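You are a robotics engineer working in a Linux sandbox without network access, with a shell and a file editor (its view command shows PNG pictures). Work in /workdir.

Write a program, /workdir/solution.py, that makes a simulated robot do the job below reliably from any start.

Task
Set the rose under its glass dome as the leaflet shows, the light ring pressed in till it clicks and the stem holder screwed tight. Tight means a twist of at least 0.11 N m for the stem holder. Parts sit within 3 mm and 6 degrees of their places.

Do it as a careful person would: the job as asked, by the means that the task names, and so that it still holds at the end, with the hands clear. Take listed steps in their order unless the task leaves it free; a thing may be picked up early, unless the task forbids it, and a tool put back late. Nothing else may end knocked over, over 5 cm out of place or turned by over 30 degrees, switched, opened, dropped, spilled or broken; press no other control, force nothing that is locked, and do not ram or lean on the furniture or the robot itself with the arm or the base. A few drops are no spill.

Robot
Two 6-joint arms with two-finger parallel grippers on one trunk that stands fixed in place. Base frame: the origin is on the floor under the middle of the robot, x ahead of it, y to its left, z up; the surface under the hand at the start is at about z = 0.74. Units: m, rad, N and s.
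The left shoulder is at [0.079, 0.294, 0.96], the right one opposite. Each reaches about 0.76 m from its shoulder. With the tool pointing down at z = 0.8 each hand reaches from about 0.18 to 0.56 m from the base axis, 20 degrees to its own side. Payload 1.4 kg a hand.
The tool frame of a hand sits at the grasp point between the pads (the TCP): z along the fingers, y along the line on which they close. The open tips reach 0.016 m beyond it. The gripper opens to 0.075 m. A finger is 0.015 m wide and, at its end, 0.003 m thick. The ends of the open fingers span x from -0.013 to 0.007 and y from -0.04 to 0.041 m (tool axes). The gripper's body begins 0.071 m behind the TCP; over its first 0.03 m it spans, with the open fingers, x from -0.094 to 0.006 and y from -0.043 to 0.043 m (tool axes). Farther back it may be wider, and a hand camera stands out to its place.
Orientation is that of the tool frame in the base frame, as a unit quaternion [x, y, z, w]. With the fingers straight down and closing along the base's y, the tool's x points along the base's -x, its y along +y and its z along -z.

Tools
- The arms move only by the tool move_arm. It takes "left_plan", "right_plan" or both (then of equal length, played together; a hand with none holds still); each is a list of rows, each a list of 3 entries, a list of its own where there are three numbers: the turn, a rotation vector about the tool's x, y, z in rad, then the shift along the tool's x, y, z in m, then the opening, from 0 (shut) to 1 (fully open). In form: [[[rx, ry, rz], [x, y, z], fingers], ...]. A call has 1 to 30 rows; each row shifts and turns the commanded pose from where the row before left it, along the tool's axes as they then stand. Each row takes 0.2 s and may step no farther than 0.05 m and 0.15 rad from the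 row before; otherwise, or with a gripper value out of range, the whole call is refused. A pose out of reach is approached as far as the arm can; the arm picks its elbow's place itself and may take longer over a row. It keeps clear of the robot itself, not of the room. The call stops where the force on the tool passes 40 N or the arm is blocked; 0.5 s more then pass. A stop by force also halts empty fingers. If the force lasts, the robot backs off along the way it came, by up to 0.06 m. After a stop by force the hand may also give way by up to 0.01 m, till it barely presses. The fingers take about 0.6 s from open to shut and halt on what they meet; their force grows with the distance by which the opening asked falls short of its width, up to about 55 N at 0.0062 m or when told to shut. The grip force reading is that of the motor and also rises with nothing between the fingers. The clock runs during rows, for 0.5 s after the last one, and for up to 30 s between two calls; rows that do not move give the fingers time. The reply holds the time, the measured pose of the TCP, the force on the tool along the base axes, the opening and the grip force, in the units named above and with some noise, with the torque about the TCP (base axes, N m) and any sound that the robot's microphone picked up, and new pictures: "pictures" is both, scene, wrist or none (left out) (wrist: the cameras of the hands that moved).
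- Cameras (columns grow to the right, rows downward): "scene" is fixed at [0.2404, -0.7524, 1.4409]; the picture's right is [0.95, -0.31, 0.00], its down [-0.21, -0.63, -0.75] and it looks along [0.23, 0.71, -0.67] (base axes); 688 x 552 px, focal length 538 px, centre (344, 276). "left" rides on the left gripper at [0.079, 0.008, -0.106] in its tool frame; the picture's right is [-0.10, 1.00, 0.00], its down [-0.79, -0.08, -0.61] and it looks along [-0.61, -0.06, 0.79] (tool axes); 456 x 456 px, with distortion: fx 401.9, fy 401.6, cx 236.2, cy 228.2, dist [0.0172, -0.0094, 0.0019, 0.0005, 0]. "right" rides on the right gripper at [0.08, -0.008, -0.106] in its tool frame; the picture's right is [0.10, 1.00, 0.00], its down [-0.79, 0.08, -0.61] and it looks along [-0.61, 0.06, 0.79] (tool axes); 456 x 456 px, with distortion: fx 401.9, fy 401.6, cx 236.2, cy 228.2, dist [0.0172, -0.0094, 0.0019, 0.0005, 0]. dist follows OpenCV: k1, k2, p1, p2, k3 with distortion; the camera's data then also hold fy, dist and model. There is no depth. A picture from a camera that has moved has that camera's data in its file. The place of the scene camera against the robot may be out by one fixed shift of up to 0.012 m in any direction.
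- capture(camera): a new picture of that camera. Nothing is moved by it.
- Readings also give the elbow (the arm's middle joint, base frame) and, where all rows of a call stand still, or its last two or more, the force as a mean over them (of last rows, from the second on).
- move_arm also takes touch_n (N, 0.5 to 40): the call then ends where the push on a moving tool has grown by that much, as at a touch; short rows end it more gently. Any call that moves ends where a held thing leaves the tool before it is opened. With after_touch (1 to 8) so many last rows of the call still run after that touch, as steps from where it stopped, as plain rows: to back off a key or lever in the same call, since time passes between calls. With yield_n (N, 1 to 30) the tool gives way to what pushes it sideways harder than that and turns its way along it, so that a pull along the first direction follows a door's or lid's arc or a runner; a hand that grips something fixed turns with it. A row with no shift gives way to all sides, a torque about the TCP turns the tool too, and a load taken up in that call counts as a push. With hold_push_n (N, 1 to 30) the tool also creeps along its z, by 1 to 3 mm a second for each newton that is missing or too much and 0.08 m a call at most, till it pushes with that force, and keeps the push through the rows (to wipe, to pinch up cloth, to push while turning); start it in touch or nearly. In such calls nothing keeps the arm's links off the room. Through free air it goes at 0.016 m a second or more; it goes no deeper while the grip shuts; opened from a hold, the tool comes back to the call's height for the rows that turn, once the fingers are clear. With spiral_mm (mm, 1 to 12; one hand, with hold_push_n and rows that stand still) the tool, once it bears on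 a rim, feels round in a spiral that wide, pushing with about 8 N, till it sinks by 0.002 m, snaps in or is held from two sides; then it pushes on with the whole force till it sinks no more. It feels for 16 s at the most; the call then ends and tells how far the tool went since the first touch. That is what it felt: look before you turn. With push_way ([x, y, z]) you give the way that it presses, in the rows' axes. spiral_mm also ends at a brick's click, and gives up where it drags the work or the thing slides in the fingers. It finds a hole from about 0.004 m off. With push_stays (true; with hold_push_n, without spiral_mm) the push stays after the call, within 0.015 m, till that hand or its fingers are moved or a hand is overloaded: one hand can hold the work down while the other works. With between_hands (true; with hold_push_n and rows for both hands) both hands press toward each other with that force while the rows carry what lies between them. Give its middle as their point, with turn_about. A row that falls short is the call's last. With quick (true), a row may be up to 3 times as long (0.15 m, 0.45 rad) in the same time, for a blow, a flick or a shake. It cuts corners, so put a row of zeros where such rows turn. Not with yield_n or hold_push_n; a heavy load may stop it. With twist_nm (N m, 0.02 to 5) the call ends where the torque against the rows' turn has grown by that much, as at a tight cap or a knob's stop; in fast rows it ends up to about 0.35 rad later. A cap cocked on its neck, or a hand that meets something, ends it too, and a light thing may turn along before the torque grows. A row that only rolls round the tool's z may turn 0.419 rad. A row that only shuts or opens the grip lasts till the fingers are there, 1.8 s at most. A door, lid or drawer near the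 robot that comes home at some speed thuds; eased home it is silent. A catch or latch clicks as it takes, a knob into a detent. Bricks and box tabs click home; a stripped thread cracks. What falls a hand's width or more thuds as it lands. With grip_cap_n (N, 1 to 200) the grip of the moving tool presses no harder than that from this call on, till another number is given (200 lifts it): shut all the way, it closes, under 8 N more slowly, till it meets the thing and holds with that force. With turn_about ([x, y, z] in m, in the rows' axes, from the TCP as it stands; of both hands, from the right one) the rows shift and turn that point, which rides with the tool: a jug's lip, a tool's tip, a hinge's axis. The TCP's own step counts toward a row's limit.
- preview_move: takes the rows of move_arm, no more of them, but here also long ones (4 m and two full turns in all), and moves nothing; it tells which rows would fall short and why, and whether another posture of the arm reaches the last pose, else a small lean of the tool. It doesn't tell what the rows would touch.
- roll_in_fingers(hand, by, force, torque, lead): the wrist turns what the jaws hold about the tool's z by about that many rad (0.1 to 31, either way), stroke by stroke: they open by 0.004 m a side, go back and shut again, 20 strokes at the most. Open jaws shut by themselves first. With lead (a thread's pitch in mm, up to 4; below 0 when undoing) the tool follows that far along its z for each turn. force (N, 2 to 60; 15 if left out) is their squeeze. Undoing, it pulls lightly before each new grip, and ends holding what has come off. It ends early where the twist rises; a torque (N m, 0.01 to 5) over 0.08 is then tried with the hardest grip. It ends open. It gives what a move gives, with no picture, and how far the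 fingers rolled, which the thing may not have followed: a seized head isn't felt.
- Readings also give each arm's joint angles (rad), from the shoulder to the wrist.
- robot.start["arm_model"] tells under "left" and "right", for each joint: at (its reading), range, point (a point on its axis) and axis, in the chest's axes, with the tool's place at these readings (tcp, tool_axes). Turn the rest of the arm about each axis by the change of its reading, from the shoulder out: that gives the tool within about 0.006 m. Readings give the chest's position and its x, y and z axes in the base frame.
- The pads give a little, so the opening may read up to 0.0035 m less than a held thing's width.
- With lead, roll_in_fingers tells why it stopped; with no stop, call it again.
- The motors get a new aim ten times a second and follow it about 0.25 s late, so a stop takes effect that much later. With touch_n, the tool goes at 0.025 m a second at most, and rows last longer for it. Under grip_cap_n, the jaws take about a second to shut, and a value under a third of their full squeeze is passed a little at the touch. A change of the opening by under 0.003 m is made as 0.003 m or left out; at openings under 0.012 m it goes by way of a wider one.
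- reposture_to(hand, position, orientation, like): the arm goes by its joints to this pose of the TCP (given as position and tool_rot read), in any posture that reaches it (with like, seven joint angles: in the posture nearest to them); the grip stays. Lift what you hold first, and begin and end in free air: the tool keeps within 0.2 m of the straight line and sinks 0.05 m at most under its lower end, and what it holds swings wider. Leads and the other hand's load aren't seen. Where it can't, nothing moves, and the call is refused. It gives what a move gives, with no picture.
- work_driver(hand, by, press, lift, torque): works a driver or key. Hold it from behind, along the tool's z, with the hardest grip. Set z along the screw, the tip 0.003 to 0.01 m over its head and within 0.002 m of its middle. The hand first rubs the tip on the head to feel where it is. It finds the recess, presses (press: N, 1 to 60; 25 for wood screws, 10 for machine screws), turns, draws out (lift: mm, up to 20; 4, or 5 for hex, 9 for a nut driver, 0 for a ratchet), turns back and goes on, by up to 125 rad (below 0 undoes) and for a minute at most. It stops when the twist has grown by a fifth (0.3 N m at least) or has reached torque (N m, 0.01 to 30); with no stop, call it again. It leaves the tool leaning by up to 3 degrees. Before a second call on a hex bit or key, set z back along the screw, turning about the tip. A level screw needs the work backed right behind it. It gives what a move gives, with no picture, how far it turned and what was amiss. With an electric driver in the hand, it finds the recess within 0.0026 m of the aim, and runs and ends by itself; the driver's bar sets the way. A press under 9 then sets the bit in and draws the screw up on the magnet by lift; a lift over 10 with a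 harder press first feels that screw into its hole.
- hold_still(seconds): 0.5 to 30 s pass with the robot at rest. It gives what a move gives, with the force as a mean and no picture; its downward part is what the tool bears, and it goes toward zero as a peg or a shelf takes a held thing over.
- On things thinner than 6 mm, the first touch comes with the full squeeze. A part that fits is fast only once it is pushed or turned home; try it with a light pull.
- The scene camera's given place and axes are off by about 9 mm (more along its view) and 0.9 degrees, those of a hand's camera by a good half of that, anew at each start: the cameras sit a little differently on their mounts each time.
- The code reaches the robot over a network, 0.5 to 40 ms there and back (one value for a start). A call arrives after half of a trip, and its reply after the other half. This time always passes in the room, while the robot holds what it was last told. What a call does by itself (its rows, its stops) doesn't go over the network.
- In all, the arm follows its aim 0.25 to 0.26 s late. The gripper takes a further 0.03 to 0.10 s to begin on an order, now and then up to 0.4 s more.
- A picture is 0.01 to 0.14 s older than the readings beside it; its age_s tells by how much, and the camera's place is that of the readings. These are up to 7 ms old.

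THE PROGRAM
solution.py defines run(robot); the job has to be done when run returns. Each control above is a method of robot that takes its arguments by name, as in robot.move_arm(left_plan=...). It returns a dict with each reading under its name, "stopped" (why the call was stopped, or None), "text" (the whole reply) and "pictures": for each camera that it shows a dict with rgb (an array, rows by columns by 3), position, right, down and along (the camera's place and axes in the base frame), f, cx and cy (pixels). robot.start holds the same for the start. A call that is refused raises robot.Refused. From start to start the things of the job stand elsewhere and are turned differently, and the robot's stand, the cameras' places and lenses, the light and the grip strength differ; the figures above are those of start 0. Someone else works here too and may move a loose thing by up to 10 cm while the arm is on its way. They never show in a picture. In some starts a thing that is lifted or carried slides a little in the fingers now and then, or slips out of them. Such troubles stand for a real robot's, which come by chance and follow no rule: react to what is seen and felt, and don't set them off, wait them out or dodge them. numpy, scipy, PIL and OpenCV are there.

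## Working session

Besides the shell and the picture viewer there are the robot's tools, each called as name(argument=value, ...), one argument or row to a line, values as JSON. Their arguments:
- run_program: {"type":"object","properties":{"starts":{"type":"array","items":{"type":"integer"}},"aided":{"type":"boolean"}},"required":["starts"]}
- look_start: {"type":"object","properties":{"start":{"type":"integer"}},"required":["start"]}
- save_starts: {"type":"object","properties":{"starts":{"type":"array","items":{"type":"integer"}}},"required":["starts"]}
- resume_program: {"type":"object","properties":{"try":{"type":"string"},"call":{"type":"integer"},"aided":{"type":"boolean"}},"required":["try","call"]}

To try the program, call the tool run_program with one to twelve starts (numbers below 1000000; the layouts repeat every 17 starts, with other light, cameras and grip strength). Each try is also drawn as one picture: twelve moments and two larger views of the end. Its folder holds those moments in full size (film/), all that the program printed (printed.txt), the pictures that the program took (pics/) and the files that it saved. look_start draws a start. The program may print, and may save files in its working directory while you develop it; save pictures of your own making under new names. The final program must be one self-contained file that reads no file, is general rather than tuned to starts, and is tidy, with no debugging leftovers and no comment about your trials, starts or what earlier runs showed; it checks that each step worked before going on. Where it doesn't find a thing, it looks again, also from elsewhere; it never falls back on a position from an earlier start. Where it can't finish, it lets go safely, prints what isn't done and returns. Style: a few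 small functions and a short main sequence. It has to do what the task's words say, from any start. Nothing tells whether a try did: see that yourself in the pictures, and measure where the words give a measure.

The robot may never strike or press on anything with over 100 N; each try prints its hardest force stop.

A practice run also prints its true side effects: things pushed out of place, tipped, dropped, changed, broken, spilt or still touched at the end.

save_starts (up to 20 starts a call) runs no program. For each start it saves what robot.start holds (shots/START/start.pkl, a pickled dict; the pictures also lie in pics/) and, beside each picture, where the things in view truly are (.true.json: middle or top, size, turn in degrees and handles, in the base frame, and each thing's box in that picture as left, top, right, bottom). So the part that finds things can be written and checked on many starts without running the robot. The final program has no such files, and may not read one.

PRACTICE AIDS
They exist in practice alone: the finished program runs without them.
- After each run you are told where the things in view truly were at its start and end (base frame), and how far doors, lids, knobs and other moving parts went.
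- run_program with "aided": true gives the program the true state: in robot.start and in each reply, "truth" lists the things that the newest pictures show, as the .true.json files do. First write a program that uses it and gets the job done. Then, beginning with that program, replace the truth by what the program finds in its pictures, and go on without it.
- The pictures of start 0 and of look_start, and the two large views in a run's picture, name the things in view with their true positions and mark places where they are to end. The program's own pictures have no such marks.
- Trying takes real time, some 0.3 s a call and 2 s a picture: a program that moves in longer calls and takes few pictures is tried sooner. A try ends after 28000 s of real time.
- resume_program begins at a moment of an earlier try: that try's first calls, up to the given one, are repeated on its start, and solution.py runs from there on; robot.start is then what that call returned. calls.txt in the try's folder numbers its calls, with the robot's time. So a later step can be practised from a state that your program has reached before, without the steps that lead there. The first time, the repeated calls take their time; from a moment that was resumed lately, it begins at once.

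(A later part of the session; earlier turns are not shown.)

```bash
cd /workdir; cat src/h_plan.py src/i_work.py
```

```text
# ---------------------------------------------------------------- choosing grips and ways

class Grip:
    """A tool pose on a part: the pads close on its axis at a height, from a yaw and with a tilt,
    and the tips reach `depth` beyond it; it may be rolled, or set off along the yaw (mm and degrees)."""

    def __init__(self, height, width, opening, yaw, tilt, merit=1.0, depth=5, roll=0, ahead=0):
        self.pose = (rz(radians(yaw)) @ at(ahead / 1000, 0, height / 1000) @ pointing(0, radians(tilt))
                     @ rz(radians(roll)) @ at(-0.002, 0, depth / 1000 - 0.016))
        self.width, self.opening, self.tilt, self.merit = width / 1000, opening / 1000, tilt, merit


class Handling:
    """How a part is handled: the turn in degrees that leaves it the same, the squeeze, its seat on
    the plinth, the heights above that (mm) at which it is lined up, and its grips. `push` is the force
    at which it counts as caught; a part with a `gap` is held at that width."""

    def __init__(self, period, force, seat, stages, grips, push=4, gap=0.0):
        self.turns, self.force, self.seat, self.grips = rz(around(period)), force, seat, grips
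        self.push, self.gap = push, gap
        *self.stages, self.entry, self.proud = np.array(stages) / 1000
        self.lift = max(self.stages[0], 0.03)
        self.stages = [height for height in self.stages if height < 0.1]


def easy(tilt, best=10):
    """The merit of a grip by its tilt."""
    return 1 - abs(tilt - best) / 120


ORDER = ["ring", "moss", "holder", "sprig", "rose", "dome", "plate"]
TILTS = (-15, 0, 15, 25, 35, 42, 47, 52)
HEAVY, SOFT = ("plinth", "dome"), ("moss", "sprig", "rose")
HANDLING = {
    "plinth": Handling(360, 55, None, (30, 0, 0),
                       [Grip(44, 5, 30, yaw, tilt, easy(2 * tilt, 0))
                        for yaw in range(0, 360, 20) for tilt in (0, 15, 30, 42, 52)]),
    "ring": Handling(15, 15, at(z=0.024), (42, 4, 1), [Grip(10, 58, 75, 0, tilt, easy(tilt)) for tilt in TILTS]),
    "moss": Handling(15, 4, at(z=0.024), (43, 29, 0), [Grip(19, 38, 56, 0, tilt, easy(tilt)) for tilt in TILTS]
                     + [Grip(17, 38, 56, 0, tilt, 0.3) for tilt in (-42, -90, 90, -120, 120)]),
    "holder": Handling(15, 30, at(z=0.048), (22, 5, 4),
                       [Grip(25, 13.5, 36, 0, tilt, 0.5 if tilt else 1)
                        for tilt in (0, 30, -33, -40, 48, 55, 62, 70, 85, 105)]
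                       + [Grip(6, 25.8, 44, 0, tilt, 0.45) for tilt in (-70, -90, -105, -125, 125, 140, 150)]
                       + [Grip(6, 25.8, 46, 0, 140, 0.15, roll=roll) for roll in (-30, 30)]
                       + [Grip(17, 34, 50, 0, tilt, 0.15, 3, roll) for tilt in (95, 110) for roll in (-90, 90)]),
    "sprig": Handling(180, 9, at(z=0.059), (36, 23, 0),
                      [Grip(13, 20.7, 42, yaw, tilt, easy(tilt) * (1 if min(yaw, 180 - yaw) < 25 else 0.5))
                       for yaw in range(0, 180, 20) for tilt in TILTS], gap=0.0199),
    "rose": Handling(15, 4, at(z=0.060), (38, 22, 0),
                     [Grip(62, 40, 62, 0, tilt, easy(abs(tilt), 62))
                      for tilt in (-140, -130, -110, -90, -70, -55, -45, 50, 56, 62, 68, 74, 90, 110, 130, 140)]),
    "dome": Handling(15, 55, at(z=0.021), (152, 64, 18, 8, 0),
                     [Grip(158, 21, 50, 0, tilt, easy(tilt, 50), 6 + tilt / 10) for tilt in (20, 30, 40, 50, 60, 70)]
                     + [Grip(158, 21, 50, 0, tilt, 0.3, 9) for tilt in (-60, -45, -32, 80, 90, 100, 110)]),
    "plate": Handling(360, 15, at(0, -0.056, 0.029), (24, 7, 0),
                      [Grip(19, 40, 54, 90, tilt, 1 if tilt > 45 else 0.8) for tilt in (48, 54, 30, 15, 0)]
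                      + [Grip(13, 40, 54, 90, tilt, 0.4, 3.5 - abs(tilt - 90) / 10) for tilt in (54, 70, 90, 110, 125)]
                      + [Grip(13, 40, 54, 90, tilt, 0.3, 2.5, 180) for tilt in (70, 90, 110)]
                      + [Grip(13, 27, 41, 90, 90, 0.3, 2.5, roll) for roll in (-90, 90)], push=8)}
FLANGE_GRIP = Grip(9, 25.8, 50, 0, 0)
SEATING_TILTS = {"holder": (0, 0), "sprig": (-15, 42), "dome": (20, 70), "plate": (48, 70)}


def seats_with(thing, grip):
    """Whether a part can be put in its seat with a grip: the holder is turned, and the plate passes the dome."""
    least, most = SEATING_TILTS.get(thing.name, (-180, 180))
    return least <= grip.tilt <= most


def ease(hand, thing, poses, grip, obstacles):
    """How well a hand can hold a thing at and above some poses, for each of its turns: 0 to 1."""
    handling = HANDLING[thing.name]
    beside_dome = thing.name == "plate" and poses[..., 2, 3].min() > TABLE + 0.022  # closer than the map can tell
    askew = thing.name == "rose" or isinstance(thing.carrier, Thing)
    tools = poses[..., None, :, :] @ handling.turns @ grip.pose
    score = np.maximum(1 - np.abs(tools[..., 2, 1]) * (1.8 if askew else 3.5), 0)
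    for height in (0, handling.lift):
        q, room = hand.solve(at(z=height) @ tools[score > 0])
        marks = np.clip((room - 0.02) / 0.3, 0, 1) * (1 - 0.12 * np.abs(q[:, 4:]).sum(1))
        fingers, rest = gaps(hand, q[marks > 0], grip.opening, obstacles, 0.01 * beside_dome)
        marks[marks > 0] *= np.clip(fingers / 0.008, 0, 1) ** 0.7 * np.clip((rest - 0.002) / 0.025, 0, 1) ** 0.7
        score[score > 0] = np.minimum(score[score > 0], marks)
    return score


def access(bench, thing, *without):
    """How well a thing could be taken with the best grip, if some others were out of the way."""
    obstacles = bench.obstacles(thing, *without)
    return max(grip.merit * ease(hand, thing, thing.pose, grip, obstacles).max()
               for hand, grip in all_holds(bench, thing))


def free_spots(bench, thing, step):
    """Spots on the table where a thing fits, and how roomy and far from the edges they are: 0 to 1."""
    def depth(region):
        return cv2.distanceTransform(region.astype(np.uint8), cv2.DIST_L2, 5)[::step, ::step] * CELL

    spare = depth((bench.obstacles(thing).layers[0] == 0) & (bench.top > 0)) - thing.radius
    spots = GROUND[::step, ::step]
    reach = np.minimum(*[norm(spots - shoulder(side)[:2], axis=-1) for side in (1, -1)])
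    good = (spare > 0.008) & (reach < 0.58) & (np.abs(spots[..., 1]) < 0.45)
    return at(*spots[good].T, TABLE), np.minimum(spare[good] / 0.03, 1) * np.minimum(depth(bench.top)[good] / 0.16, 1)


def stopovers(bench, thing):
    """Where a thing can be put down on its way: the pose it is let go in, the one it ends in, and their merit."""
    spots, room = free_spots(bench, thing, 9)
    best = np.argsort(0.5 * norm(spots[:, :2, 3] - (0.38, 0), axis=1) - room)[:80:2]
    let_go, ends, merits = [], [], []
    for rest in (rest for rest in thing.rests if rest.merit and not rest.stand):
        tipped = thing.name == "holder" and not rest.period
        for yaw in around(30)[:12 if tipped or rest.period else 1]:
            ends.append(spots[best] @ rz(yaw) @ rest.pose)
            let_go.append(ends[-1] @ at(z=0.0034) @ ry(0.26) if tipped else ends[-1])
            merits.append(rest.merit * room[best])
    return np.concatenate(let_go), np.concatenate(ends), np.concatenate(merits)


def all_holds(bench, thing):
    return [(hand, grip) for hand in bench.hands for grip in HANDLING[thing.name].grips]


def seating_ease(thing, holds, goals, obstacles):
    """How well each of some holds can put a thing at each of its goals."""
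    return np.array([ease(hand, thing, goals, grip, obstacles).max(-1) * seats_with(thing, grip)
                     for hand, grip in holds])


def relays(bench, thing, holds, goals, obstacles):
    """Poses at which a thing can be put down for a new grip, and how well each hold gets it to a goal by them."""
    (let_go, ends, merit), everyone = stopovers(bench, thing), all_holds(bench, thing)
    putting = np.array([ease(hand, thing, let_go, grip, obstacles).max(-1) for hand, grip in everyone]) * merit
    picking = np.array([ease(hand, thing, ends, grip, obstacles).max(-1) * grip.merit for hand, grip in everyone])
    onward = last = seating_ease(thing, everyone, goals, obstacles).max(1)
    for _ in range(2):
        value = putting * 0.15 * (picking * onward[:, None]).max(0)
        onward = np.maximum(last, value.max(1))
    return let_go, value[[everyone.index(hold) for hold in holds]]


def plan(bench, thing, goals):
    """The next move of a thing towards any of some poses, by way of the table if need be.

    Gives the hand, the grip, the poses at which the thing is taken and let go, and whether that is a goal.
    """
    handling, obstacles = HANDLING[thing.name], bench.obstacles(thing)
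    if thing.carrier in bench.hands:
        holds, taking = [(thing.carrier, thing.grip)], np.ones((1, 1))
    else:
        holds = all_holds(bench, thing)
        taking = np.array([ease(hand, thing, thing.pose, grip, obstacles) * grip.merit * 0.7 ** thing.tries[hand, grip]
                           for hand, grip in holds])
    fallen = thing.name in HEAVY and lean(thing.pose) > 0.5
    targets, worth = goals, seating_ease(thing, holds, goals, obstacles) * (not fallen)
    if (taking.max(1) * worth.max(1)).max() < 0.06:
        let_go, value = relays(bench, thing, holds, goals, obstacles)
        targets, worth = np.concatenate([goals, let_go]), np.c_[worth, value]
    total = taking.max(1)[:, None] * worth
    if not total.any():
        raise Trouble(f"no way to move the {thing.name}")
    k, target = np.unravel_index(total.argmax(), total.shape)
    hand, grip = holds[k]
    landing = targets[target] @ handling.turns[ease(hand, thing, targets[target], grip, obstacles).argmax()]
    return hand, grip, thing.pose @ handling.turns[taking[k].argmax()], landing, target < len(goals)


def choose_site(bench):
    """Poses for the plinth at which the hands can best fit all the parts, the nearer the better."""
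    plinth, (spots, merit) = bench.plinth, free_spots(bench, bench.plinth, 5)
    spots, merit = np.concatenate([[at(*plinth.pose[:3, 3])], spots]), np.r_[1, merit]
    farther = cdist(spots[:, :2, 3], [shoulder(1)[:2], shoulder(-1)[:2]]).max(1)
    merit *= np.exp(-2 * norm(spots[:, :3, 3] - plinth.pose[:3, 3], axis=1) - 7 * np.maximum(farther - 0.48, 0))
    yaws = heading(plinth.pose[:3, 0]) + around(15)
    score = merit[:, None] * (0.85 + 0.15 * np.cos(around(15)))
    for name in ("holder", "plate", "dome", "rose", "ring", "moss"):
        best = np.argsort(-score.max(1))[:400 if name == "holder" else 60]
        spots, score, part, handling = spots[best], score[best], bench.things[name], HANDLING[name]
        obstacles = bench.obstacles(plinth, *[bench.things[other] for other in ORDER[:ORDER.index(name) + 1]])
        seats = spots[:, None] @ rz(yaws if name == "plate" else yaws[:1]) @ handling.seat
        marks = 0
        for hand in bench.hands:
            for grip in (grip for grip in handling.grips if seats_with(part, grip)):
                taking = max(grip.merit * ease(hand, part, part.pose, grip, obstacles).max(), 0.08 * grip.merit)
                seating = ease(hand, part, seats, grip, obstacles)
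                marks = np.maximum(marks, seating.mean(-1) ** 1.5 if name == "holder" else taking * seating.max(-1))
        score = score * marks
    if not score.any():
        raise Trouble("no room for the plinth within reach")
    k, yaw = np.nonzero(score > 0.85 * score.max())
    return spots[k] @ rz(yaws[yaw])


# ---------------------------------------------------------------- handling the parts

def measure(views, thing, guess, spread, extra=(), behind=(), reaches=(14, 10, 6, 4, 3, 3)):
    """Fit a thing near a guess; the spread is along and about the base's axes. Soft things give in a grip."""
    frame, shaped, give = at(*apply(guess, thing.corners.mean(0))), guess, 0
    if thing.name in SOFT and isinstance(thing.carrier, Hand):
        squeeze = thing.grip.pose @ np.diag([0, 1, 0, 0]) @ inv(thing.grip.pose)
        shaped = guess @ (np.eye(4) + min(thing.carrier.width / thing.grip.width - 1, 0) * squeeze)
        give = 0.05 * inv(frame) @ guess @ squeeze @ inv(guess) @ frame
    pieces = thing.in_sight(thing.seated) + list(extra)
    shape = [(material, apply(inv(frame) @ shaped, corners)) for material, corners in pieces]
    fit = Fit(views, shape, frame, spread, reaches, behind, give)
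    fit.pose, fit.drawn = fit.pose @ inv(frame) @ guess, fit.drawn @ inv(frame) @ shaped
    return fit


def check_hold(hand, seen=True):
    """Make sure that the fingers are as far apart as what they hold is wide."""
    thing = hand.load
    narrowest = 0.68 * thing.grip.width if thing.name in SOFT else max(thing.grip.width - 0.003, 0.001)
    if not (seen and narrowest < hand.width < thing.grip.width + 0.003):
        thing.forget()
        hand.load = None
        raise Trouble(f"the {thing.name} is not in the fingers")


def best_fit(fits):
    return max(fits, key=lambda fit: fit.count * fit.share)


def swung(thing, most):
    """The poses of a held thing if it has swung about the pads, by up to so many degrees."""
    return thing.carrier.pose @ ry(radians(np.arange(-most, most + 1, 10))) @ thing.offset


def review_hold(hand, swing=0):
    """See how a thing lies in the fingers now."""
    check_hold(hand)
    thing, view = hand.load, hand.look()
    spread, reaches = (2, 2, 2, 2, 2, 8 if thing.name in SOFT else 1.5), (30, 20, 14, 10, 6, 4, 3, 3)
    fit = best_fit(measure([view], thing, guess, spread, reaches=reaches) for guess in swung(thing, swing))
    note(thing.name + " in hand", view, fit, thing.pose)
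    if fit.count > 25 and fit.share > 0.4:
        thing.offset = inv(hand.pose) @ fit.pose
    check_hold(hand, fit.count > 15 or not HANDLING[thing.name].gap)


def locate(bench, hand, thing, guess):
    """Make sure of where a thing lies, with the camera of the hand that is over it."""
    if thing.carrier:
        turned = inv(thing.pose) @ guess
        sight_part(bench, thing, hand)
        return thing.pose @ turned
    view = hand.look()
    stand = [(material, apply(inv(guess) @ thing.place.spot, corners)) for material, corners in thing.place.rest.stand]
    fit = measure([view], thing, guess, (5, 5, 2, 0.3, 0.3, 5), stand)
    note(thing.name, view, fit, guess)
    if fit.share < 0.5 or fit.count < 25 or norm((fit.pose - guess) @ np.r_[thing.corners.mean(0), 1]) > 0.012:
        thing.forget()
        bench.study(view)
        raise Trouble(f"the {thing.name} is not where it was seen")
    return fit.pose


def pick(bench, thing, hand, grip, source):
    """Come over a thing, make sure of where it is, and lift it."""
    handling = HANDLING[thing.name]
    rise = handling.lift if thing.carrier else 0.03
    sunk = handling.entry + 0.003 if thing.seated else 0
    thing.tries[hand, grip] += 1
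    bench.park(hand.other)
    hand.open(grip.opening)
    hover = at(z=0.035) @ source @ grip.pose
    bench.travel(hand, hand.solve(hover)[0])
    hand.settle(hover, 0.002)
    source = locate(bench, hand, thing, source)
    hand.slide(at(z=0.02) @ source @ grip.pose)
    if hand.lower(source @ grip.pose) > 0.009:
        raise Trouble(f"the fingers do not get down to the {thing.name}")
    if handling.gap and not thing.carrier:
        hand.pinch(handling.gap)
    else:
        hand.shut(handling.force)
    offset = inv(hand.pose) @ source
    thing.offset = at(y=-(offset @ grip.pose)[1, 3]) @ offset
    thing.carrier, thing.grip, thing.places, thing.lost, hand.load = hand, grip, [], False, thing
    note_grip(hand)
    check_hold(hand)
    hand.draw_out(sunk)
    hand.rise(rise - sunk)
    (review_hold if handling.gap else check_hold)(hand)


def set_down(bench, thing, landing):
    """Put what a hand holds on the table."""
    hand, fallen = thing.carrier, thing.name in HEAVY and lean(thing.pose) > 0.5
    bench.park(hand.other)
    bench.travel(hand, hand.solve(at(z=0.025) @ landing @ inv(thing.offset))[0])
    review_hold(hand, 40 * fallen)
    hand.slide(at(z=0.012) @ landing @ inv(thing.offset))
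    hand.lower(at(z=-0.001) @ landing @ inv(thing.offset), 12 if thing.name in HEAVY else 5)
    rest = min((rest for rest in thing.rests if not rest.stand), key=lambda rest: abs(lean(rest.pose) - lean(landing)))
    facing = heading(thing.pose[:3, 2] if lean(rest.pose) > 1 else thing.pose[:3, 0])
    spot = at(*apply(thing.pose, inv(rest.pose)[:3, 3])[:2], TABLE) @ rz(facing)
    hand.open(thing.grip.opening)
    thing.last_seen, thing.carrier, hand.load = thing.pose, None, None
    hand.rise(0.035)
    thing.places = [Place(spot, rest, SURE + 5)]
    bench.study(hand.look())


def put_aside(bench, thing):
    """Put what a hand holds down wherever that is easy."""
    spots, _, merit = stopovers(bench, thing)
    marks = ease(thing.carrier, thing, spots, thing.grip, bench.obstacles(thing)) * merit[:, None]
    if not marks.any():
        raise Trouble(f"no room to put down the {thing.name}")
    k, turned = np.unravel_index(marks.argmax(), marks.shape)
    set_down(bench, thing, spots[k] @ HANDLING[thing.name].turns[turned])


def draw_nearer(bench, thing):
    """Set the shut fingertips, held flat, on a thing that no grip reaches, and slide it towards the arm."""
    hand = min(bench.hands, key=lambda hand: norm(shoulder(hand.side) - thing.pose[:3, 3]))
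    body, obstacles = thing.solids()[0], bench.obstacles(thing)
    inward = heading(shoulder(hand.side) - body.mean(0))
    top = at(*body[:, :2].mean(0), body[:, 2].max())
    tools = top @ pointing(inward + np.pi, 1.06) @ rz([-1.5, 1.5]) @ at(-0.002, 0, -0.013)
    q, room = hand.solve(tools)
    ease_of_reach = np.minimum(room, 10 * gaps(hand, q, 0, obstacles)[1])
    if ease_of_reach.max() < 0.02:
        raise Trouble(f"the {thing.name} is out of reach")
    ways = np.array([(np.cos(a), np.sin(a), 0) for a in inward + radians([0, -15, 15, -30, 30, -45, 45])])
    swept = apply(thing.pose, thing.corners[::5]) + ways[:, None, None] * [[[0.025]], [[0.05]], [[0.075]]]
    way = ways[np.minimum(obstacles.distance(swept).min((1, 2)), 0.012).argmax()]
    touch = tools[ease_of_reach.argmax()]
    bench.park(hand.other)
    hand.open(0)
    bench.travel(hand, hand.solve(at(z=0.03) @ touch)[0])
    hand.settle(at(z=0.03) @ touch, 0.002)
    touch = at(*(locate(bench, hand, thing, thing.pose) - thing.pose)[:3, 3]) @ touch
    hand.lower(at(z=-0.008) @ touch, 2.5)
    start = hand.pose
    for k in range(15):
        hand.advance(at(*0.005 * k * way) @ start, at(*0.005 * (k + 1) * way) @ start)
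    hand.rise(0.035)
    thing.forget()
    thing.last_seen = at(*0.07 * way) @ thing.pose


def make_reachable(bench, thing):
    """Move the part that keeps the hands from a thing, or else the thing itself."""
    loose = [other for other in bench.known(thing)
             if other.name in ORDER[:-1] and not other.carrier and access(bench, other) > 0.02]
    blocker = max(loose, key=lambda other: access(bench, thing, other), default=None)
    if not blocker or access(bench, thing, blocker) < 0.03:
        return draw_nearer(bench, thing)
    spots, merit = free_spots(bench, blocker, 5)
    for other, distance in ((thing, 0.25), (bench.plinth, 0.22)):
        merit *= np.minimum(norm(spots[:, :3, 3] - other.pose[:3, 3], axis=1) / distance, 1) ** 3
    best = np.argsort(norm(spots[:, :3, 3] - blocker.pose[:3, 3], axis=1) - merit)[:15]
    goals = spots[best] @ pose(blocker.place.spot[:3, :3], (0, 0, 0)) @ blocker.place.rest.pose
    set_down(bench, blocker, bring(bench, blocker, goals))


def bring(bench, thing, goals):
    """Get a thing into a hand that can take it to one of some poses; gives that pose."""
    for _ in range(10):
        bench.find(thing)
        if thing.carrier not in bench.hands and access(bench, thing) < 0.02:
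            log("unreachable", thing.name)
            make_reachable(bench, thing)
            continue
        hand, grip, source, landing, final = plan(bench, thing, goals)
        log("plan", thing.name, hand.name, HANDLING[thing.name].grips.index(grip), np.degrees(np.pi - lean(grip.pose)).round(), landing[:2, 3], final)
        if not hand.load:
            pick(bench, thing, hand, grip, source)
        elif final:
            return landing
        else:
            set_down(bench, thing, landing)
    raise Trouble(f"the {thing.name} could not be brought near")
```

```bash
cd /workdir; ls runs/055_start98 | grep -v pkl | head -30; cat r; ./r 055_start98 0 1400 170 | grep -v " plinth \[" | grep -iv "line \[" | head -150
```

```text
calls.txt
dome.bench
film
film.png
holder.bench
log.txt
moss.bench
pics
plate.bench
plinth.bench
printed.txt
ring.bench
rose.bench
solution.py
sprig.bench
survey.bench
trace.txt
#!/bin/sh
# usage: ./r RUN_startS from to [width] -> compact log lines between two call numbers
sed 's/array//g; s/np.float64//g; s/[][(),'"'"']//g; s/\. / /g; s/; the commanded.*//' /workdir/runs/$1/log.txt | tr -s ' ' | awk -v a=$2 -v b=$3 '$1>=a && $1<=b && !/^[0-9]+ [0-9]+s !! move_arm stopped/ {$2=""; print}' | cut -c1-${4:-130}
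79  plinth:30300/0 dome:3-1300/0 ring:21239/0 moss:21300/0 sprig:31300/0 rose:2-1300/17 holder:20300/0 plate:4-1273/0 rose b:30300/0
79  frozen survey
82  plan plinth right 50 0.0 0.41 -0.06 True
87  v87 r plinth: 0 1.7 0.9 -0 0 -0.8 n=295 s=0.68 w=0.81
106  grip plinth w 5.1 F 59.6 off 0.1 0 -0.2 -0 0.1 -0.6
109  plan plinth right 50 0.0 0.41 -0.06 True
110  AGAIN stopped in row 4 right hand: the held thing left the tool
117  plan plinth right 55 0.0 0.41 -0.05 True
122  v122 r plinth: 1 -0.9 1 0 -0.1 -1.6 n=268 s=0.67 w=0.76
136  grip plinth w 5.1 F 59.7 off 0.1 0 0.3 -0.2 0.2 0.4
139  plan plinth right 55 0.0 0.41 -0.05 True
141  v141 r plinth in hand: 0.2 0 0.5 -0 0.1 0.9 n=268 s=0.70 w=0.70
165  frozen plinth
167  plan ring left 2 15.0 0.41 -0.04 True
176  v176 l ring: -1.3 0.9 1.8 -0 -0.2 0.4 n=164 s=0.91 w=0.99
190  grip ring w 56.4 F 13.6 off 1.2 0 -0.4 -0.2 0.3 0.5
192  plan ring left 2 15.0 0.41 -0.04 True
195  v195 l ring in hand: 0.5 -0.4 -0.1 -0.5 -0.4 0.1 n=146 s=0.92 w=0.81
203  v203 l plinth: -0.1 -1.2 2.5 0.2 -0.5 0.2 n=256 s=0.78 w=0.57
206  v206 r plinth: -0.2 2.2 -0.5 0 0.5 -2.8 n=152 s=0.42 w=1.00
206  v203 l ring part: 0.2 -0.1 -0.6 -0.1 -0 0 n=179 s=0.84 w=0.78
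206  v206 r ring part: 0.2 -0.1 -0.6 -0.1 -0 0 n=179 s=0.84 w=0.78
206  miss -1.6 1.5 37.8 -0.5 0.2 -0.2 T:1-2 y102 t1 z62-76
227  v227 l plinth: -0 0 -1.4 0 -0.2 -0.5 n=278 s=0.70 w=0.66
227  line -0.11 -0.44 -0.06
236  down -0.8 -0.1 -0.4 -0.3 0.5 -0.5 1 0.4 8.7 T:10 y101 t1 z25-39
267  !! move_arm None {heard: snap}
267  press snap 1.1 1 15.3 -0.66 -0.71 -2.63
270  SAT ring 0 0 0 0 0 0 True T:00 y101 t0 z24-37
270  frozen ring
277  plan moss left 2 15.0 0.41 -0.05 True
286  v286 l moss: 0.1 1.8 0.5 0 -0 0.2 n=129 s=1.00 w=0.99
304  grip moss w 36.9 F 6.4 off -1.7 0 -1.6 -0.4 0.2 0.5
306  plan moss left 2 15.0 0.41 -0.05 True
309  v309 l moss in hand: 0.4 -0.3 0.3 0 0.3 1.8 n=106 s=0.98 w=0.74
314  v314 l plinth: 0.6 0.4 0.2 -0 0.2 -0.1 n=347 s=0.75 w=0.62
317  v317 r plinth: -1.4 0.9 -3.8 -0 0.6 0.2 n=242 s=0.56 w=1.00
317  v314 l moss part: -1.3 1.3 -0.3 0.4 1.9 2.6 n=146 s=0.95 w=0.74
317  v317 r moss part: -1.3 1.3 -0.3 0.4 1.9 2.6 n=146 s=0.95 w=0.74
317  miss -0.7 -0.5 42.2 -1.1 1.3 2.7 T:11 y40 t1 z67-91
330  v330 l plinth: -1 -0.2 -1 0.2 0 0 n=297 s=0.61 w=0.64
330  line -0.81 -1.01 0.67
332  v332 l plinth: -0.3 0.6 -0.9 0.3 0.1 0.1 n=309 s=0.64 w=0.63
332  line -0.98 -0.89 0.67
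334  v334 l plinth: -0.9 0 -0.9 0.3 0.1 0 n=308 s=0.64 w=0.63
334  line -1.02 -0.65 0.7
336  v336 l plinth: -0.5 0.5 -1.1 0.3 0.1 0 n=316 s=0.68 w=0.61
336  line -0.5 0.11 0.66
361  down -0.7 0.8 2.2 0.1 -0.8 -0.3 1.5 0.2 9.5 T:00 y37 t3 z27-54
365  v365 l plinth: -0.6 2.1 -0.4 0.3 0.2 -0.1 n=352 s=0.70 w=0.65
366  v366 r plinth: 0.7 -0 -3.5 -0.2 0.4 0.6 n=190 s=0.56 w=0.79
366  v365 l moss part: 1.2 0 0 -0 0 -1.4 n=98 s=0.51 w=0.99
366  v366 r moss part: 1.2 0 0 -0 0 -1.4 n=98 s=0.51 w=0.99
366  SAT moss -1.2 -0 0 0 0 133.6 True T:00 y37 t0 z24-48
366  frozen moss
373  plan holder left 7 70.0 0.49 -0.13 False
382  v382 l holder: -2.1 -2.8 1.2 -0 0 -1.2 n=90 s=0.83 w=0.99
400  grip holder w 13.2 F 28.2 off -2.1 0 0.7 0.1 -1.5 -0.1
402  plan holder left 7 70.0 0.49 -0.13 False
406  v406 l holder in hand: -0.2 -1.7 -2 -1.8 0.7 0.3 n=80 s=0.87 w=0.69
431  plan holder right 0 0.0 0.4 -0.04 True
440  v440 r holder: 3.6 0.3 -1.2 0.1 -0.1 1.1 n=78 s=0.96 w=0.99
456  grip holder w 13.2 F 26.2 off 0.2 0 -0.9 0 -0.3 -0.1
459  plan holder right 0 0.0 0.4 -0.04 True
464  v464 r holder in hand: 0.4 -0.4 0.1 -0.4 -1.7 0.2 n=56 s=0.81 w=0.66
475  v475 r plinth: 3.2 -0.8 -0.9 0.6 -0.1 0.5 n=364 s=0.70 w=0.76
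477  v477 l plinth: -3.3 1.2 -2.8 -0.4 0.3 0.2 n=200 s=0.62 w=0.84
477  v475 r holder part: 0.7 -0 1.5 0.3 0.8 0 n=75 s=0.79 w=0.63
477  v477 l holder part: 0.7 -0 1.5 0.3 0.8 0 n=75 s=0.79 w=0.63
477  miss 3 -0.1 23.5 0.8 -0.5 -0.7 T:3-1 y93 t1 z71-106
493  v493 r plinth: -0.1 0.1 -0.2 0.2 -0 -0.3 n=380 s=0.71 w=0.77
493  line -0.14 -0.36 0.66
499  down -0 -0.5 3.5 -0.1 -0.1 0.5 -0.5 0.6 8.4 T:00 y94 t0 z52-86
519  v519 r plinth: -0.5 0.6 0.4 0.4 0.1 0.1 n=338 s=0.67 w=0.72
519  v519 r holder part: 0.5 0.6 0.2 -0 0 -0 n=92 s=0.86 w=0.99
547  stroke 5 3 4 0 0 1 4 -1 3 3 2 3 4 3 4 -0.7 -1 51.8 T:00 y7 t0 z51-85
551  v551 r plinth: 0.6 -0 0.5 0.2 -0 -0.3 n=341 s=0.67 w=0.71
551  v551 r holder part: -0.1 0.1 -0.9 -0 0 -0 n=90 s=0.83 w=0.99
576  stroke 2 2 3 4 4 3 7 7 3 6 3 0 1 4 1 -0.6 -1.2 50.9 T:00 y148 t0 z50-84
580  v580 r plinth: -1.1 1.2 -0.4 0.1 -0 -0 n=329 s=0.65 w=0.72
580  v580 r holder part: 0.1 0.2 -0.5 -0 0 -0 n=85 s=0.79 w=0.99
605  stroke 3 8 3 4 5 8 2 0 4 2 7 2 5 5 3 -0.7 -1.3 50.3 T:00 y283 t0 z49-83
609  v609 r plinth: 0.3 -0.5 0 -0 0.1 -0.1 n=314 s=0.62 w=0.71
609  v609 r holder part: 0.1 -0.1 -0.5 -0 0 0 n=84 s=0.77 w=0.99
634  stroke 2 0 3 3 3 5 4 6 3 6 4 3 5 3 5 -0.8 -1.2 49.9 T:00 y63 t0 z49-83
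638  v638 r plinth: 0.4 -0.4 -0.2 -0 0.2 0.1 n=422 s=0.65 w=0.84
638  v638 r holder part: 0.3 -0.2 0.3 -0 0 0 n=88 s=0.81 w=0.99
663  stroke 3 1 5 4 4 7 -1 4 3 1 2 4 1 1 1 -1.1 -1 50.2 T:00 y201 t0 z48-82
667  v667 r plinth: 0.1 -0.1 0.2 -0 -0.1 -0.2 n=327 s=0.65 w=0.71
667  v667 r holder part: -0.7 0.3 -2 -0 0 -0 n=87 s=0.81 w=0.99
687  rise 0.33 0.39 0.33 0.34 0.03
687  stroke 4 3 1 2 4 1 1 1 4 1 -1 6 -2 6 33 -0.4 -1.2 48.1 T:00 y100 t0 z48-82
693  v693 r plinth: 0.3 0.1 1.1 1.1 -0.4 -0.2 n=462 s=0.71 w=0.88
693  v693 r holder part: -0.1 -0.3 -0.5 0 -0 -0 n=77 s=0.85 w=0.99
693  SAT holder -0.4 -0.9 -0.4 0.1 -0 -0 True T:00 y100 t0 z48-82
693  frozen holder
696  plan sprig left 2 15.0 0.41 -0.04 True
705  v705 l sprig: 0 0 0 0 0 -0 n=0 s=0.00 w=1.00
705  AGAIN the sprig is not where it was seen
718  plan sprig left 10 15.0 0.41 -0.04 True
724  v724 l sprig: -1.4 -2.2 -1.2 -0.1 0.1 0.4 n=200 s=0.97 w=1.00
739  grip sprig w 19.8 F 1.7 off -0.2 0 -0.4 0.1 0.3 0.1
741  v741 l sprig in hand: 1.4 -1.5 0.5 -1.6 1.3 1.1 n=129 s=0.91 w=0.67
741  plan sprig left 10 15.0 0.41 -0.04 True
744  v744 l sprig in hand: 0.3 0.1 -0.3 -0 -0.3 -0 n=128 s=0.91 w=0.67
749  v749 l plinth: 1.6 -2.6 0.1 0.4 0 0.3 n=381 s=0.80 w=0.65
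752  v752 r plinth: -0.3 1.9 -2.2 0.1 -0.1 -0.1 n=224 s=0.55 w=1.00
752  v749 l sprig part: -3.7 -1 3.4 -0.7 1.6 -0.1 n=171 s=0.81 w=0.71
752  v752 r sprig part: -3.7 -1 3.4 -0.7 1.6 -0.1 n=171 s=0.81 w=0.71
752  miss -8.4 3.7 36.6 -1.3 1.9 -0.3 T:8-3 y180 t3 z94-112
763  v763 l plinth: -0.9 -1 -0.5 0.2 -0 0.2 n=349 s=0.73 w=0.62
763  line 0.33 -2.44 1.11
765  v765 l plinth: -1.9 -0.4 -0.6 0.3 0 -0.1 n=342 s=0.72 w=0.62
765  line -0.9 -0.22 0.45
767  v767 l plinth: -2.6 -0.3 -0.5 0.3 0 -0 n=345 s=0.72 w=0.62
767  line -0.6 0.19 -0.08
779  AGAIN stopped in row 1 left hand: the held thing left the tool
788  v788 l sprig in hand: 1.6 0.2 -1.2 3.8 13.2 5 n=103 s=0.91 w=0.67
810  plan sprig left 66 15.0 0.41 -0.04 True
817  v817 l sprig: 1.2 1.3 -0.6 0 -0 0 n=200 s=0.98 w=1.00
836  grip sprig w 20.1 F 0.5 off 0.6 0 1.1 0.3 -0.3 0.2
839  v839 l sprig in hand: -0.3 0.5 1.1 -0.5 1.7 -0.4 n=145 s=0.88 w=0.78
839  plan sprig left 66 15.0 0.41 -0.04 True
842  v842 l sprig in hand: -0.4 0.3 0.4 0 0.4 -0 n=137 s=0.84 w=0.78
851  v851 l plinth: -2.6 1.1 0.7 0.4 -0.1 0 n=306 s=0.72 w=0.55
853  v853 r plinth: -0.5 1.9 -4.2 -0.3 0.3 -0.9 n=214 s=0.54 w=1.00
853  v851 l sprig part: -0.5 0.3 0.7 0.1 0 0 n=191 s=0.81 w=0.80
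853  v853 r sprig part: -0.5 0.3 0.7 0.1 0 0 n=191 s=0.81 w=0.80
853  miss -2.3 -0.1 36.5 0.3 0.1 -0.1 T:-22 y180 t3 z95-113
864  v864 l plinth: -0.2 -0.3 -1.1 0.1 0.2 0.2 n=324 s=0.70 w=0.59
864  line 0.04 -0.4 0.33
881  v881 l sprig in hand: 0.2 0.2 -0.1 2.7 2 -3.8 n=112 s=0.70 w=0.76
882  v882 l plinth: 0.9 1.6 -1.3 -0.3 0.4 0 n=314 s=0.67 w=0.58
883  v883 r plinth: -1 0.2 -2.4 -0.1 0 -1 n=201 s=0.53 w=0.94
883  v882 l sprig part: -0.6 0.4 0.7 0.3 0 0.2 n=167 s=0.73 w=0.78
883  v883 r sprig part: -0.6 0.4 0.7 0.3 0 0.2 n=167 s=0.73 w=0.78
883  started 0.4 -0.1 17.3 -2.9 -1.7 -3.2 T:-01 y176 t5 z75-94
900  down 0.6 -0.5 0.2 -0.4 -0 -0.3 -0.3 0.7 1.2 T:00 y179 t2 z59-77
904  v904 l plinth: -0.2 -0.1 1.2 -0.4 0.2 -0.2 n=260 s=0.65 w=0.55
905  v905 r plinth: -0.9 -1 -3 -0 0 -1 n=158 s=0.58 w=0.69
905  v904 l sprig part: 0.5 0.1 -0.9 -0 0 -0.8 n=195 s=0.67 w=0.99
905  v905 r sprig part: 0.5 0.1 -0.9 -0 0 -0.8 n=195 s=0.67 w=0.99
905  SAT sprig -0.5 -0.2 -0.9 -0 -0 -0.8 True T:00 y179 t0 z59-74
905  frozen sprig
912  plan rose right 11 74.0 0.41 -0.04 True
918  v918 r rose: -0.6 0.6 0.8 0 0 0.5 n=167 s=0.83 w=1.00
934  grip rose w 37.8 F 3.1 off -0.5 0 -1.2 -0.1 0.2 -0.3
937  plan rose right 11 74.0 0.41 -0.04 True
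941  v941 r rose in hand: 2.2 1.7 -3.8 0.9 -0.2 12.5 n=172 s=0.75 w=0.97
946  v946 r plinth: 0 0 0 0 0 -0 n=0 s=0.00 w=0.00
```

```bash
cd /workdir; cat dev/hook.py dev/full.py; cat s
```

```text
# ================================================================ DEV ONLY
import pickle, time, os, sys, traceback
np.set_printoptions(precision=2, suppress=True, linewidth=200)
_log = open("log.txt", "a")
_print = print
def print(*a, **k):
    if "file" in k: _print(*a, **k)
    elif not str(a[0]).startswith("Trying"): log("TROUBLE" if "rose stands" not in a[0] else "DONE", *a)
TRUE = dict(plinth='marble plinth', dome='glass dome', ring='light ring', moss='moss cushion', sprig='leaf sprig', rose='rose head', holder='stem holder', plate='name plate')
class Spy:
    """Counts calls, remembers truth."""
    def __init__(s, robot, n=0):
        s.r, s.n, s.start, s.truth = robot, n, robot.start, {}
        s.take(robot.start)
    def take(s, o):
        for t in o.get("truth") or []: s.truth[t["name"]] = t
        s.clock = o.get("clock", getattr(s, "clock", 0))
    def __getattr__(s, k):
        f = getattr(s.r, k)
        def g(**a):
            s.n += 1
            o = f(**a); s.take(o); s.last = o
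            if k != "capture":
                extra = {x: o[x] for x in o if "sound" in x or "heard" in x}
                if o.get("stopped") or extra or "short" in o["text"]: log("!!", k, o.get("stopped"), extra, [l[:160] for l in o["text"].split("\n") if "short" in l])
            return o
        return g
SPY = [None]
def log(*a):
    print(f"[{SPY[0].n} {SPY[0].clock:.0f}s]", *a, file=_log, flush=True)
def mm(T):
    v = step_of(T); return np.r_[v[:3] * 1e3, np.degrees(v[3:])].round(1)
def keep(view, tag, **more):
    o = view.hand.other
    pickle.dump(dict(name=view.hand.name, q=view.q, width=view.width, trim=view.hand.trim.copy(), pose=view.pose, other=(o.q, o.width), other_trim=o.trim.copy(),
                     picture=SPY[0].last["pictures"][view.hand.name], truth=dict(SPY[0].truth), **more), open(f"{tag}.pkl", "wb"))
_look = Hand.look
def look(self):
    v = _look(self); v.n = SPY[0].n; keep(v, f"v{v.n:04d}"); return v
Hand.look = look
def freeze(bench, tag):
    """Pickle the bench as plain state (classes by name)."""
    class P(pickle.Pickler):
        def persistent_id(s, o):
            if isinstance(o, Spy): return "robot"
            if isinstance(o, type) and globals().get(o.__name__) is o: return o.__name__
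    with open(f"{tag}.bench", "wb") as f: P(f).dump((bench, SPY[0].n, SPY[0].truth))
    log("frozen", tag)
def thaw(path, robot):
    class U(pickle.Unpickler):
        def persistent_load(s, k): return robot if k == "robot" else globals()[k]
    with open(path, "rb") as f: bench, n, truth = U(f).load()
    if robot is not None: robot.n, robot.truth = n, truth
    for name, new in make_things().items():
        old = bench.things[name]
        for p in old.places + [old.__dict__.get("home")]:
            if p and not any(p.rest is r for r in new.rests): p.rest = new.rests[[r is p.rest for r in old.rests].index(True)]
        if name == "plate" and old.places and not old.__dict__.get("home") and old.places[0].rest.stand: old.home = old.places[0]
        old.__dict__.update({k: v for k, v in new.__dict__.items() if k not in old.__dict__ or k in ("mark", "shape", "rests", "corners", "radius", "height")})
    for h in bench.hands: h.__dict__.setdefault('heard', [])
    return bench
def report(bench):
    T = SPY[0].truth; line = ""
    for n, th in bench.things.items():
        if not th.known: line += f" {n}:NONE"; continue
        t = T.get(TRUE.get(n, n)); c = apply(th.pose, (0, 0, {"rose": .0425, "holder": .017}.get(n, 0)))
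        line += f" {n[:6]}:" + ("%d,%d" % tuple(((c[:2] - t["centre"][:2]) * 1e3).round()) if t else "?")
        if th.places: line += "(%d/%d)" % (th.place.belief, sorted([0] + [p.belief for p in th.places])[-2])
    log(line)
def note(what, view, fit, guess):
    d = np.r_[(fit.pose[:3, 3] - guess[:3, 3]) * 1e3, mm(fit.pose @ inv(guess))[3:]].round(1)
    log(f"  v{view.n} {view.hand.name[0]} {what}: {d} n={fit.count} s={fit.share:.2f} w={fit.whole:.2f}")
    pickle.dump((fit.drawn, view.pose), open(f"f{view.n:04d}_{what.split()[0]}.pkl", "wb"))
def note_grip(hand):
    log("  grip", hand.load.name, "w %.1f" % (hand.width * 1e3), "F", hand.reply[hand.name + "_gripper_force"], "off", mm(hand.load.offset @ hand.load.grip.pose))
_trace = open("trace.txt", "a")
def trace(hand, T, step):
    print(SPY[0].n, "%.1f" % (step * 1e3), ((hand.pose[:3, 3] - T[:3, 3]) * 1e3).round(1), mm(hand.pose @ inv(T))[3:], np.array(hand.reply.get(hand.name + "_mean force", hand.force)).round(1), file=_trace, flush=True)
def true_rel(name):
    """Truth of a part in the plinth's frame."""
    T = SPY[0].truth
    if TRUE[name] not in T: return None
    p, t = T["marble plinth"], T[TRUE[name]]
    c = apply(inv(at(*p["centre"][:2], TABLE) @ rz(radians(p["yaw"]))), np.array(t["centre"])) * 1e3
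    return "T:%.0f,%.0f y%d t%s z%d-%d" % (c[0], c[1], (t["yaw"] - p["yaw"]) % 360, t.get("tilt"), *np.round((np.array(t.get("foot_top_z", [0, 0])) - TABLE) * 1e3))
def begin(robot, runs, tag):
    """The frozen bench that belongs to the moment at which a try was resumed."""
    robot = SPY[0] = Spy(robot); s = os.getcwd().split("start")[-1]
    bench = thaw(f"/workdir/runs/{runs}_start{s}/{tag}.bench", robot)
    for p in bench.things["plate"].places:
        if p.spot[:2, 1] @ backwards(bench.top) < 0: p.spot = p.spot @ rz(np.pi)
    return bench

def steps(bench, names):
    try:
        for name in names:
            persist(bench, move_plinth if name == "plinth" else install, bench.things[name]); freeze(bench, name)
    except Trouble as e: log("TROUBLE", e)
    except Exception: log(traceback.format_exc())


_run, _persist = run, persist
def persist(bench, step, thing):
    SPY[0].bench = bench
    _persist(bench, step, thing)
    if step.__name__ == "survey": report(bench)
    freeze(bench, "survey" if step.__name__ == "survey" else thing.name)
_find = Bench.find
def find(self, thing):
    try: _find(self, thing)
    except Trouble as e:
        SPY[0].futile = SPY[0].__dict__.get("futile", 0) + 1; log("FUTILE", e, true_rel(thing.name) if thing.name in ORDER else "")
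        if SPY[0].futile > 2: raise RuntimeError("futile search")
        raise
Bench.find = find
def run(robot):
    robot = SPY[0] = Spy(robot); robot.Refused = robot.r.Refused
    try: _run(robot)
    except Exception: log("Error", traceback.format_exc()[-500:].replace("\n", "|"))
    robot.capture(camera="scene"); log("END", *[f"{n}={true_rel(n)}" for n in ORDER])
#!/bin/sh
# usage: ./s run  -> overview of all starts
for d in /workdir/runs/$1*; do echo "== $(basename $d)"; grep -a "AGAIN\|FORCED\|FUTILE\|TROUBLE\|END\|Error\|!!\|File " $d/log.txt | grep -av "'snap'\|!! move_arm stopped" | sed 's/array//g; s/np.float64//g; s/[][(),'"'"']//g; s/T://g; s/; the commanded.*//; s/stopped in row [0-9]* //' | tr -s ' ' | cut -c1-${2:-210} | awk '{k=$0; sub(/^[0-9]+ [0-9]+s /,"",k); if(k!=p)print; p=k}'; done
```

```bash
cd /workdir; ./r 055_start98 940 1400 170 | grep -v " plinth:" | grep -iv "line " | head -80; cat runs/055_start98/printed.txt | tail -20; sed -n '728,745p;825,840p;925,940p' runs/055_start98/calls.txt | cut -c1-200
```

```text
941  v941 r rose in hand: 2.2 1.7 -3.8 0.9 -0.2 12.5 n=172 s=0.75 w=0.97
953  v949 l rose part: -1.5 1 3.2 1 0.1 1.9 n=107 s=0.83 w=0.65
953  v953 l rose part: -1.5 1 3.2 1 0.1 1.9 n=107 s=0.83 w=0.65
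953  miss -0.2 1.7 40.6 0.5 -0.2 1.5 T:1-1 y306 t1 z102-188
981  v981 r rose in hand: 1.3 -1 -3.5 -0.4 -0.9 -0.9 n=165 s=0.71 w=0.97
988  v983 l rose part: -1.9 1.2 3.5 0.1 0.8 -1.7 n=83 s=0.69 w=0.64
988  v988 l rose part: -1.9 1.2 3.5 0.1 0.8 -1.7 n=83 s=0.69 w=0.64
988  started -0.7 0.7 12.6 -0.2 0.8 -2.5 T:1-1 y305 t1 z74-160
1003  down 1.5 -0.6 1.7 -0.3 -0.4 -0.5 -0.9 -0.6 2.8 T:00 y307 t2 z61-148
1014  v1009 l rose part: -0.3 0.9 -1 0.4 -0.6 -5.6 n=135 s=0.72 w=0.98
1014  v1014 l rose part: -0.3 0.9 -1 0.4 -0.6 -5.6 n=135 s=0.72 w=0.98
1014  v1009 l sprig part: 0.1 -0 0.3 0 -0 0.2 n=86 s=0.57 w=0.99
1014  v1014 l sprig part: 0.1 -0 0.3 0 -0 0.2 n=86 s=0.57 w=0.99
1014  sprig again -0.6 -0.2 58.4 -0 -0 -0.6 True T:00 y179 t0 z59-74
1014  SAT rose 0.4 -0.9 -1 -0.9 -0.4 -140.6 True T:1-1 y307 t0 z62-147
1014  frozen rose
1020  plan dome right 3 50.0 0.41 -0.04 True
1027  v1027 r dome: -1.5 3.7 -2 0.3 0 0.6 n=137 s=0.83 w=0.51
1043  grip dome w 21.3 F 60.2 off 0.2 0 -0.8 0.1 0.3 -0.1
1047  plan dome right 3 50.0 0.41 -0.04 True
1050  v1050 r dome in hand: 2 5.7 0.3 1.9 -0.3 -0.3 n=112 s=0.68 w=0.50
1099  v1094 l dome part: -2.2 -4.9 4.9 -2.4 0.1 0.1 n=195 s=0.63 w=0.57
1099  v1099 l dome part: -2.2 -4.9 4.9 -2.4 0.1 0.1 n=195 s=0.63 w=0.57
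1099  miss -4.6 -2.4 67.9 -2 1.2 0 T:22 y68 t2 z86-256
1130  v1125 l dome part: 0.8 -1.1 -0.8 -0.1 -0.2 0.1 n=253 s=0.58 w=0.81
1130  v1130 l dome part: 0.8 -1.1 -0.8 -0.1 -0.2 0.1 n=253 s=0.58 w=0.81
1130  miss -0.1 -0.5 16.8 -0.1 -0.5 0.3 T:-01 y68 t0 z38-203
1148  down -0 -0.3 0 -0.1 -0.6 0.3 -0.3 -0.7 -1.4 T:11 y68 t0 z21-187
1158  v1153 l dome part: -0.6 0.1 -0.6 0 -0 0.1 n=339 s=0.65 w=1.00
1158  v1158 l dome part: -0.6 0.1 -0.6 0 -0 0.1 n=339 s=0.65 w=1.00
1158  v1153 l sprig part: -0 -0.9 -0.8 0 0 -0.8 n=80 s=0.45 w=0.99
1158  v1158 l sprig part: -0 -0.9 -0.8 0 0 -0.8 n=80 s=0.45 w=0.99
1158  sprig again -0.7 0.7 57.6 -0 -0 -1.3 True T:00 y179 t0 z59-74
1158  v1153 l rose part: -0.5 -0.3 0.3 -0.8 0.6 4.7 n=130 s=0.59 w=0.99
1158  v1158 l rose part: -0.5 -0.3 0.3 -0.8 0.6 4.7 n=130 s=0.59 w=0.99
1158  rose again 0.9 -0.5 59.4 0.1 0.5 -135.9 True T:1-1 y307 t0 z62-147
1158  SAT dome 0.6 -0.1 -0.6 -0 -0 -134.9 True T:-01 y68 t0 z21-186
1158  frozen dome
1158  plan plate right 4 0.0 0.46 -0.21 False
1168  v1168 r plate: -0.4 1 0.4 0.1 0.2 0.5 n=211 s=0.74 w=0.97
1183  grip plate w 39.3 F 15.2 off -0.8 -0 -1.2 -0.3 0.3 0.3
1191  plan plate right 4 0.0 0.46 -0.21 False
1195  v1195 r plate in hand: 0.5 -0.2 -0.6 -0.5 -1 -0.1 n=85 s=0.98 w=0.73
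1215  plan plate left 1 54.0 0.41 0.01 True
1224  v1224 l plate: 1 0.5 0.7 -0.1 -0.1 0.4 n=148 s=1.00 w=0.99
1239  grip plate w 39.3 F 13.2 off -1 0 -1.3 -0.1 -0 0.2
1241  plan plate left 1 54.0 0.41 0.01 True
1246  v1246 l plate in hand: 0.4 1.3 1 0 -0.1 -0.1 n=85 s=0.79 w=0.72
1260  v1256 l plate part: 0.3 -0.1 1 0.1 -0.1 0 n=107 s=0.92 w=0.61
1260  v1260 r plate part: 0.3 -0.1 1 0.1 -0.1 0 n=107 s=0.92 w=0.61
1260  miss 0 -2.3 25.6 -0.2 0.1 -0.3 T:1-58 y0 t1 z54-82
1283  down -0.6 0.5 0.1 0.2 -0 -0.2 -1.1 1.3 2.4 T:1-56 y0 t0 z29-56
1288  v1287 l plate part: -0.2 0.8 -0.8 -0 -0 -0.1 n=78 s=0.48 w=0.96
1288  v1288 r plate part: -0.2 0.8 -0.8 -0 -0 -0.1 n=78 s=0.48 w=0.96
1288  SAT plate 0.3 -0.8 -0.8 -0 0 -0.1 True T:1-56 y0 t0 z29-56
1288  frozen plate
1295  DONE The rose stands under its dome.
1296  END ring=T:00 y101 t0 z24-37 moss=T:00 y38 t0 z24-48 holder=T:00 y100 t0 z48-82 sprig=T:00 y179 t0 z59-74 rose=T:1-1 y307 t0 z62-147 dome=T:11 y68 t0 z21-186 plate=
728 1006.4 s move_arm
729 1007.2 s move_arm
730 1007.9 s move_arm
731 1008.6 s move_arm
732 1009.3 s move_arm
733 1010.1 s move_arm
734 1010.8 s move_arm
735 1011.5 s move_arm
736 1012.2 s move_arm
737 1013.0 s move_arm
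738 1014.0 s move_arm
739 1015.4 s move_arm
740 1016.7 s move_arm
741 1016.7 s capture
742 1022.8 s move_arm
743 1026.3 s move_arm
744 1026.3 s capture
745 1027.5 s move_arm
825 1127.8 s move_arm
826 1128.5 s move_arm
827 1129.2 s move_arm
828 1130.0 s move_arm
829 1130.7 s move_arm
830 1131.4 s move_arm
831 1132.1 s move_arm
832 1132.8 s move_arm
833 1133.6 s move_arm
834 1134.3 s move_arm
835 1136.0 s move_arm
836 1137.3 s move_arm
837 1138.8 s move_arm
838 1139.5 s move_arm
839 1139.5 s capture
840 1143.7 s move_arm
925 1226.6 s move_arm
926 1227.3 s move_arm
927 1228.1 s move_arm
928 1228.8 s move_arm
929 1229.5 s move_arm
930 1230.2 s move_arm
931 1231.0 s move_arm
932 1231.7 s move_arm
933 1232.4 s move_arm
934 1236.1 s move_arm
935 1237.6 s move_arm
936 1238.3 s move_arm
937 1239.1 s move_arm
938 1241.5 s move_arm
939 1247.2 s move_arm
940 1249.4 s move_arm
```

```bash
cd /workdir; cp solution.py tmp/solution_dev_055.py; cat > solution.py <<'E'
def run(robot):
    robot.capture(camera="scene")
E
```

```text
(no output)
```

resume_program(
  try="055_start98",
  call=696,
  aided=true,
)

```text
start 98: the program ran to its end; ended at 944 s after 1 calls; force stops 0; side effects: none; picture: runs/056_start98/film.png
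truly, at the start (base frame, m): marble plinth middle [0.448, -0.035, 0.767], turned 101.0 degrees; moss cushion middle [0.499, 0.115, 0.752], turned -108.0 degrees; leaf sprig middle [0.423, 0.153, 0.747], turned -68.0 degrees; rose head middle [0.301, -0.143, 0.761], turned -179.0 degrees; glass dome middle [0.469, -0.286, 0.822], turned -156.0 degrees; name plate middle [0.297, -0.285, 0.765], turned -101.0 degrees; light ring middle [0.327, 0.194, 0.746], turned -44.0 degrees; stem holder middle [0.311, 0.014, 0.751], turned 54.0 degrees; rose block middle [0.35, -0.195, 0.755], turned -90.0 degrees; plate block middle [0.297, -0.285, 0.75], turned -101.0 degrees
truly, at the end (base frame, m): marble plinth middle [0.405, -0.043, 0.767], turned 171.0 degrees; moss cushion middle [0.405, -0.043, 0.776], turned -152.0 degrees; leaf sprig middle [0.423, 0.153, 0.747], turned -68.0 degrees; rose head middle [0.301, -0.143, 0.761], turned -179.0 degrees; glass dome middle [0.469, -0.286, 0.822], turned -156.0 degrees; name plate middle [0.297, -0.285, 0.765], turned -101.0 degrees; light ring middle [0.405, -0.043, 0.771], turned -88.0 degrees; stem holder middle [0.405, -0.043, 0.805], turned -89.0 degrees; rose block middle [0.35, -0.195, 0.755], turned -90.0 degrees; plate block middle [0.297, -0.285, 0.75], turned -101.0 degrees; onion head middle [0.455, -0.5, 0.77], turned -90.0 degrees; copper boiler middle [0.34, -0.545, 0.786], turned -90.0 degrees; leaflet middle [0.708, -0.248, 0.873], turned -103.0 degrees; petal column middle [0.45, -0.6, 0.768], turned -90.0 degrees; stove sleeve middle [0.32, -0.665, 0.762], turned -90.0 degrees
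```

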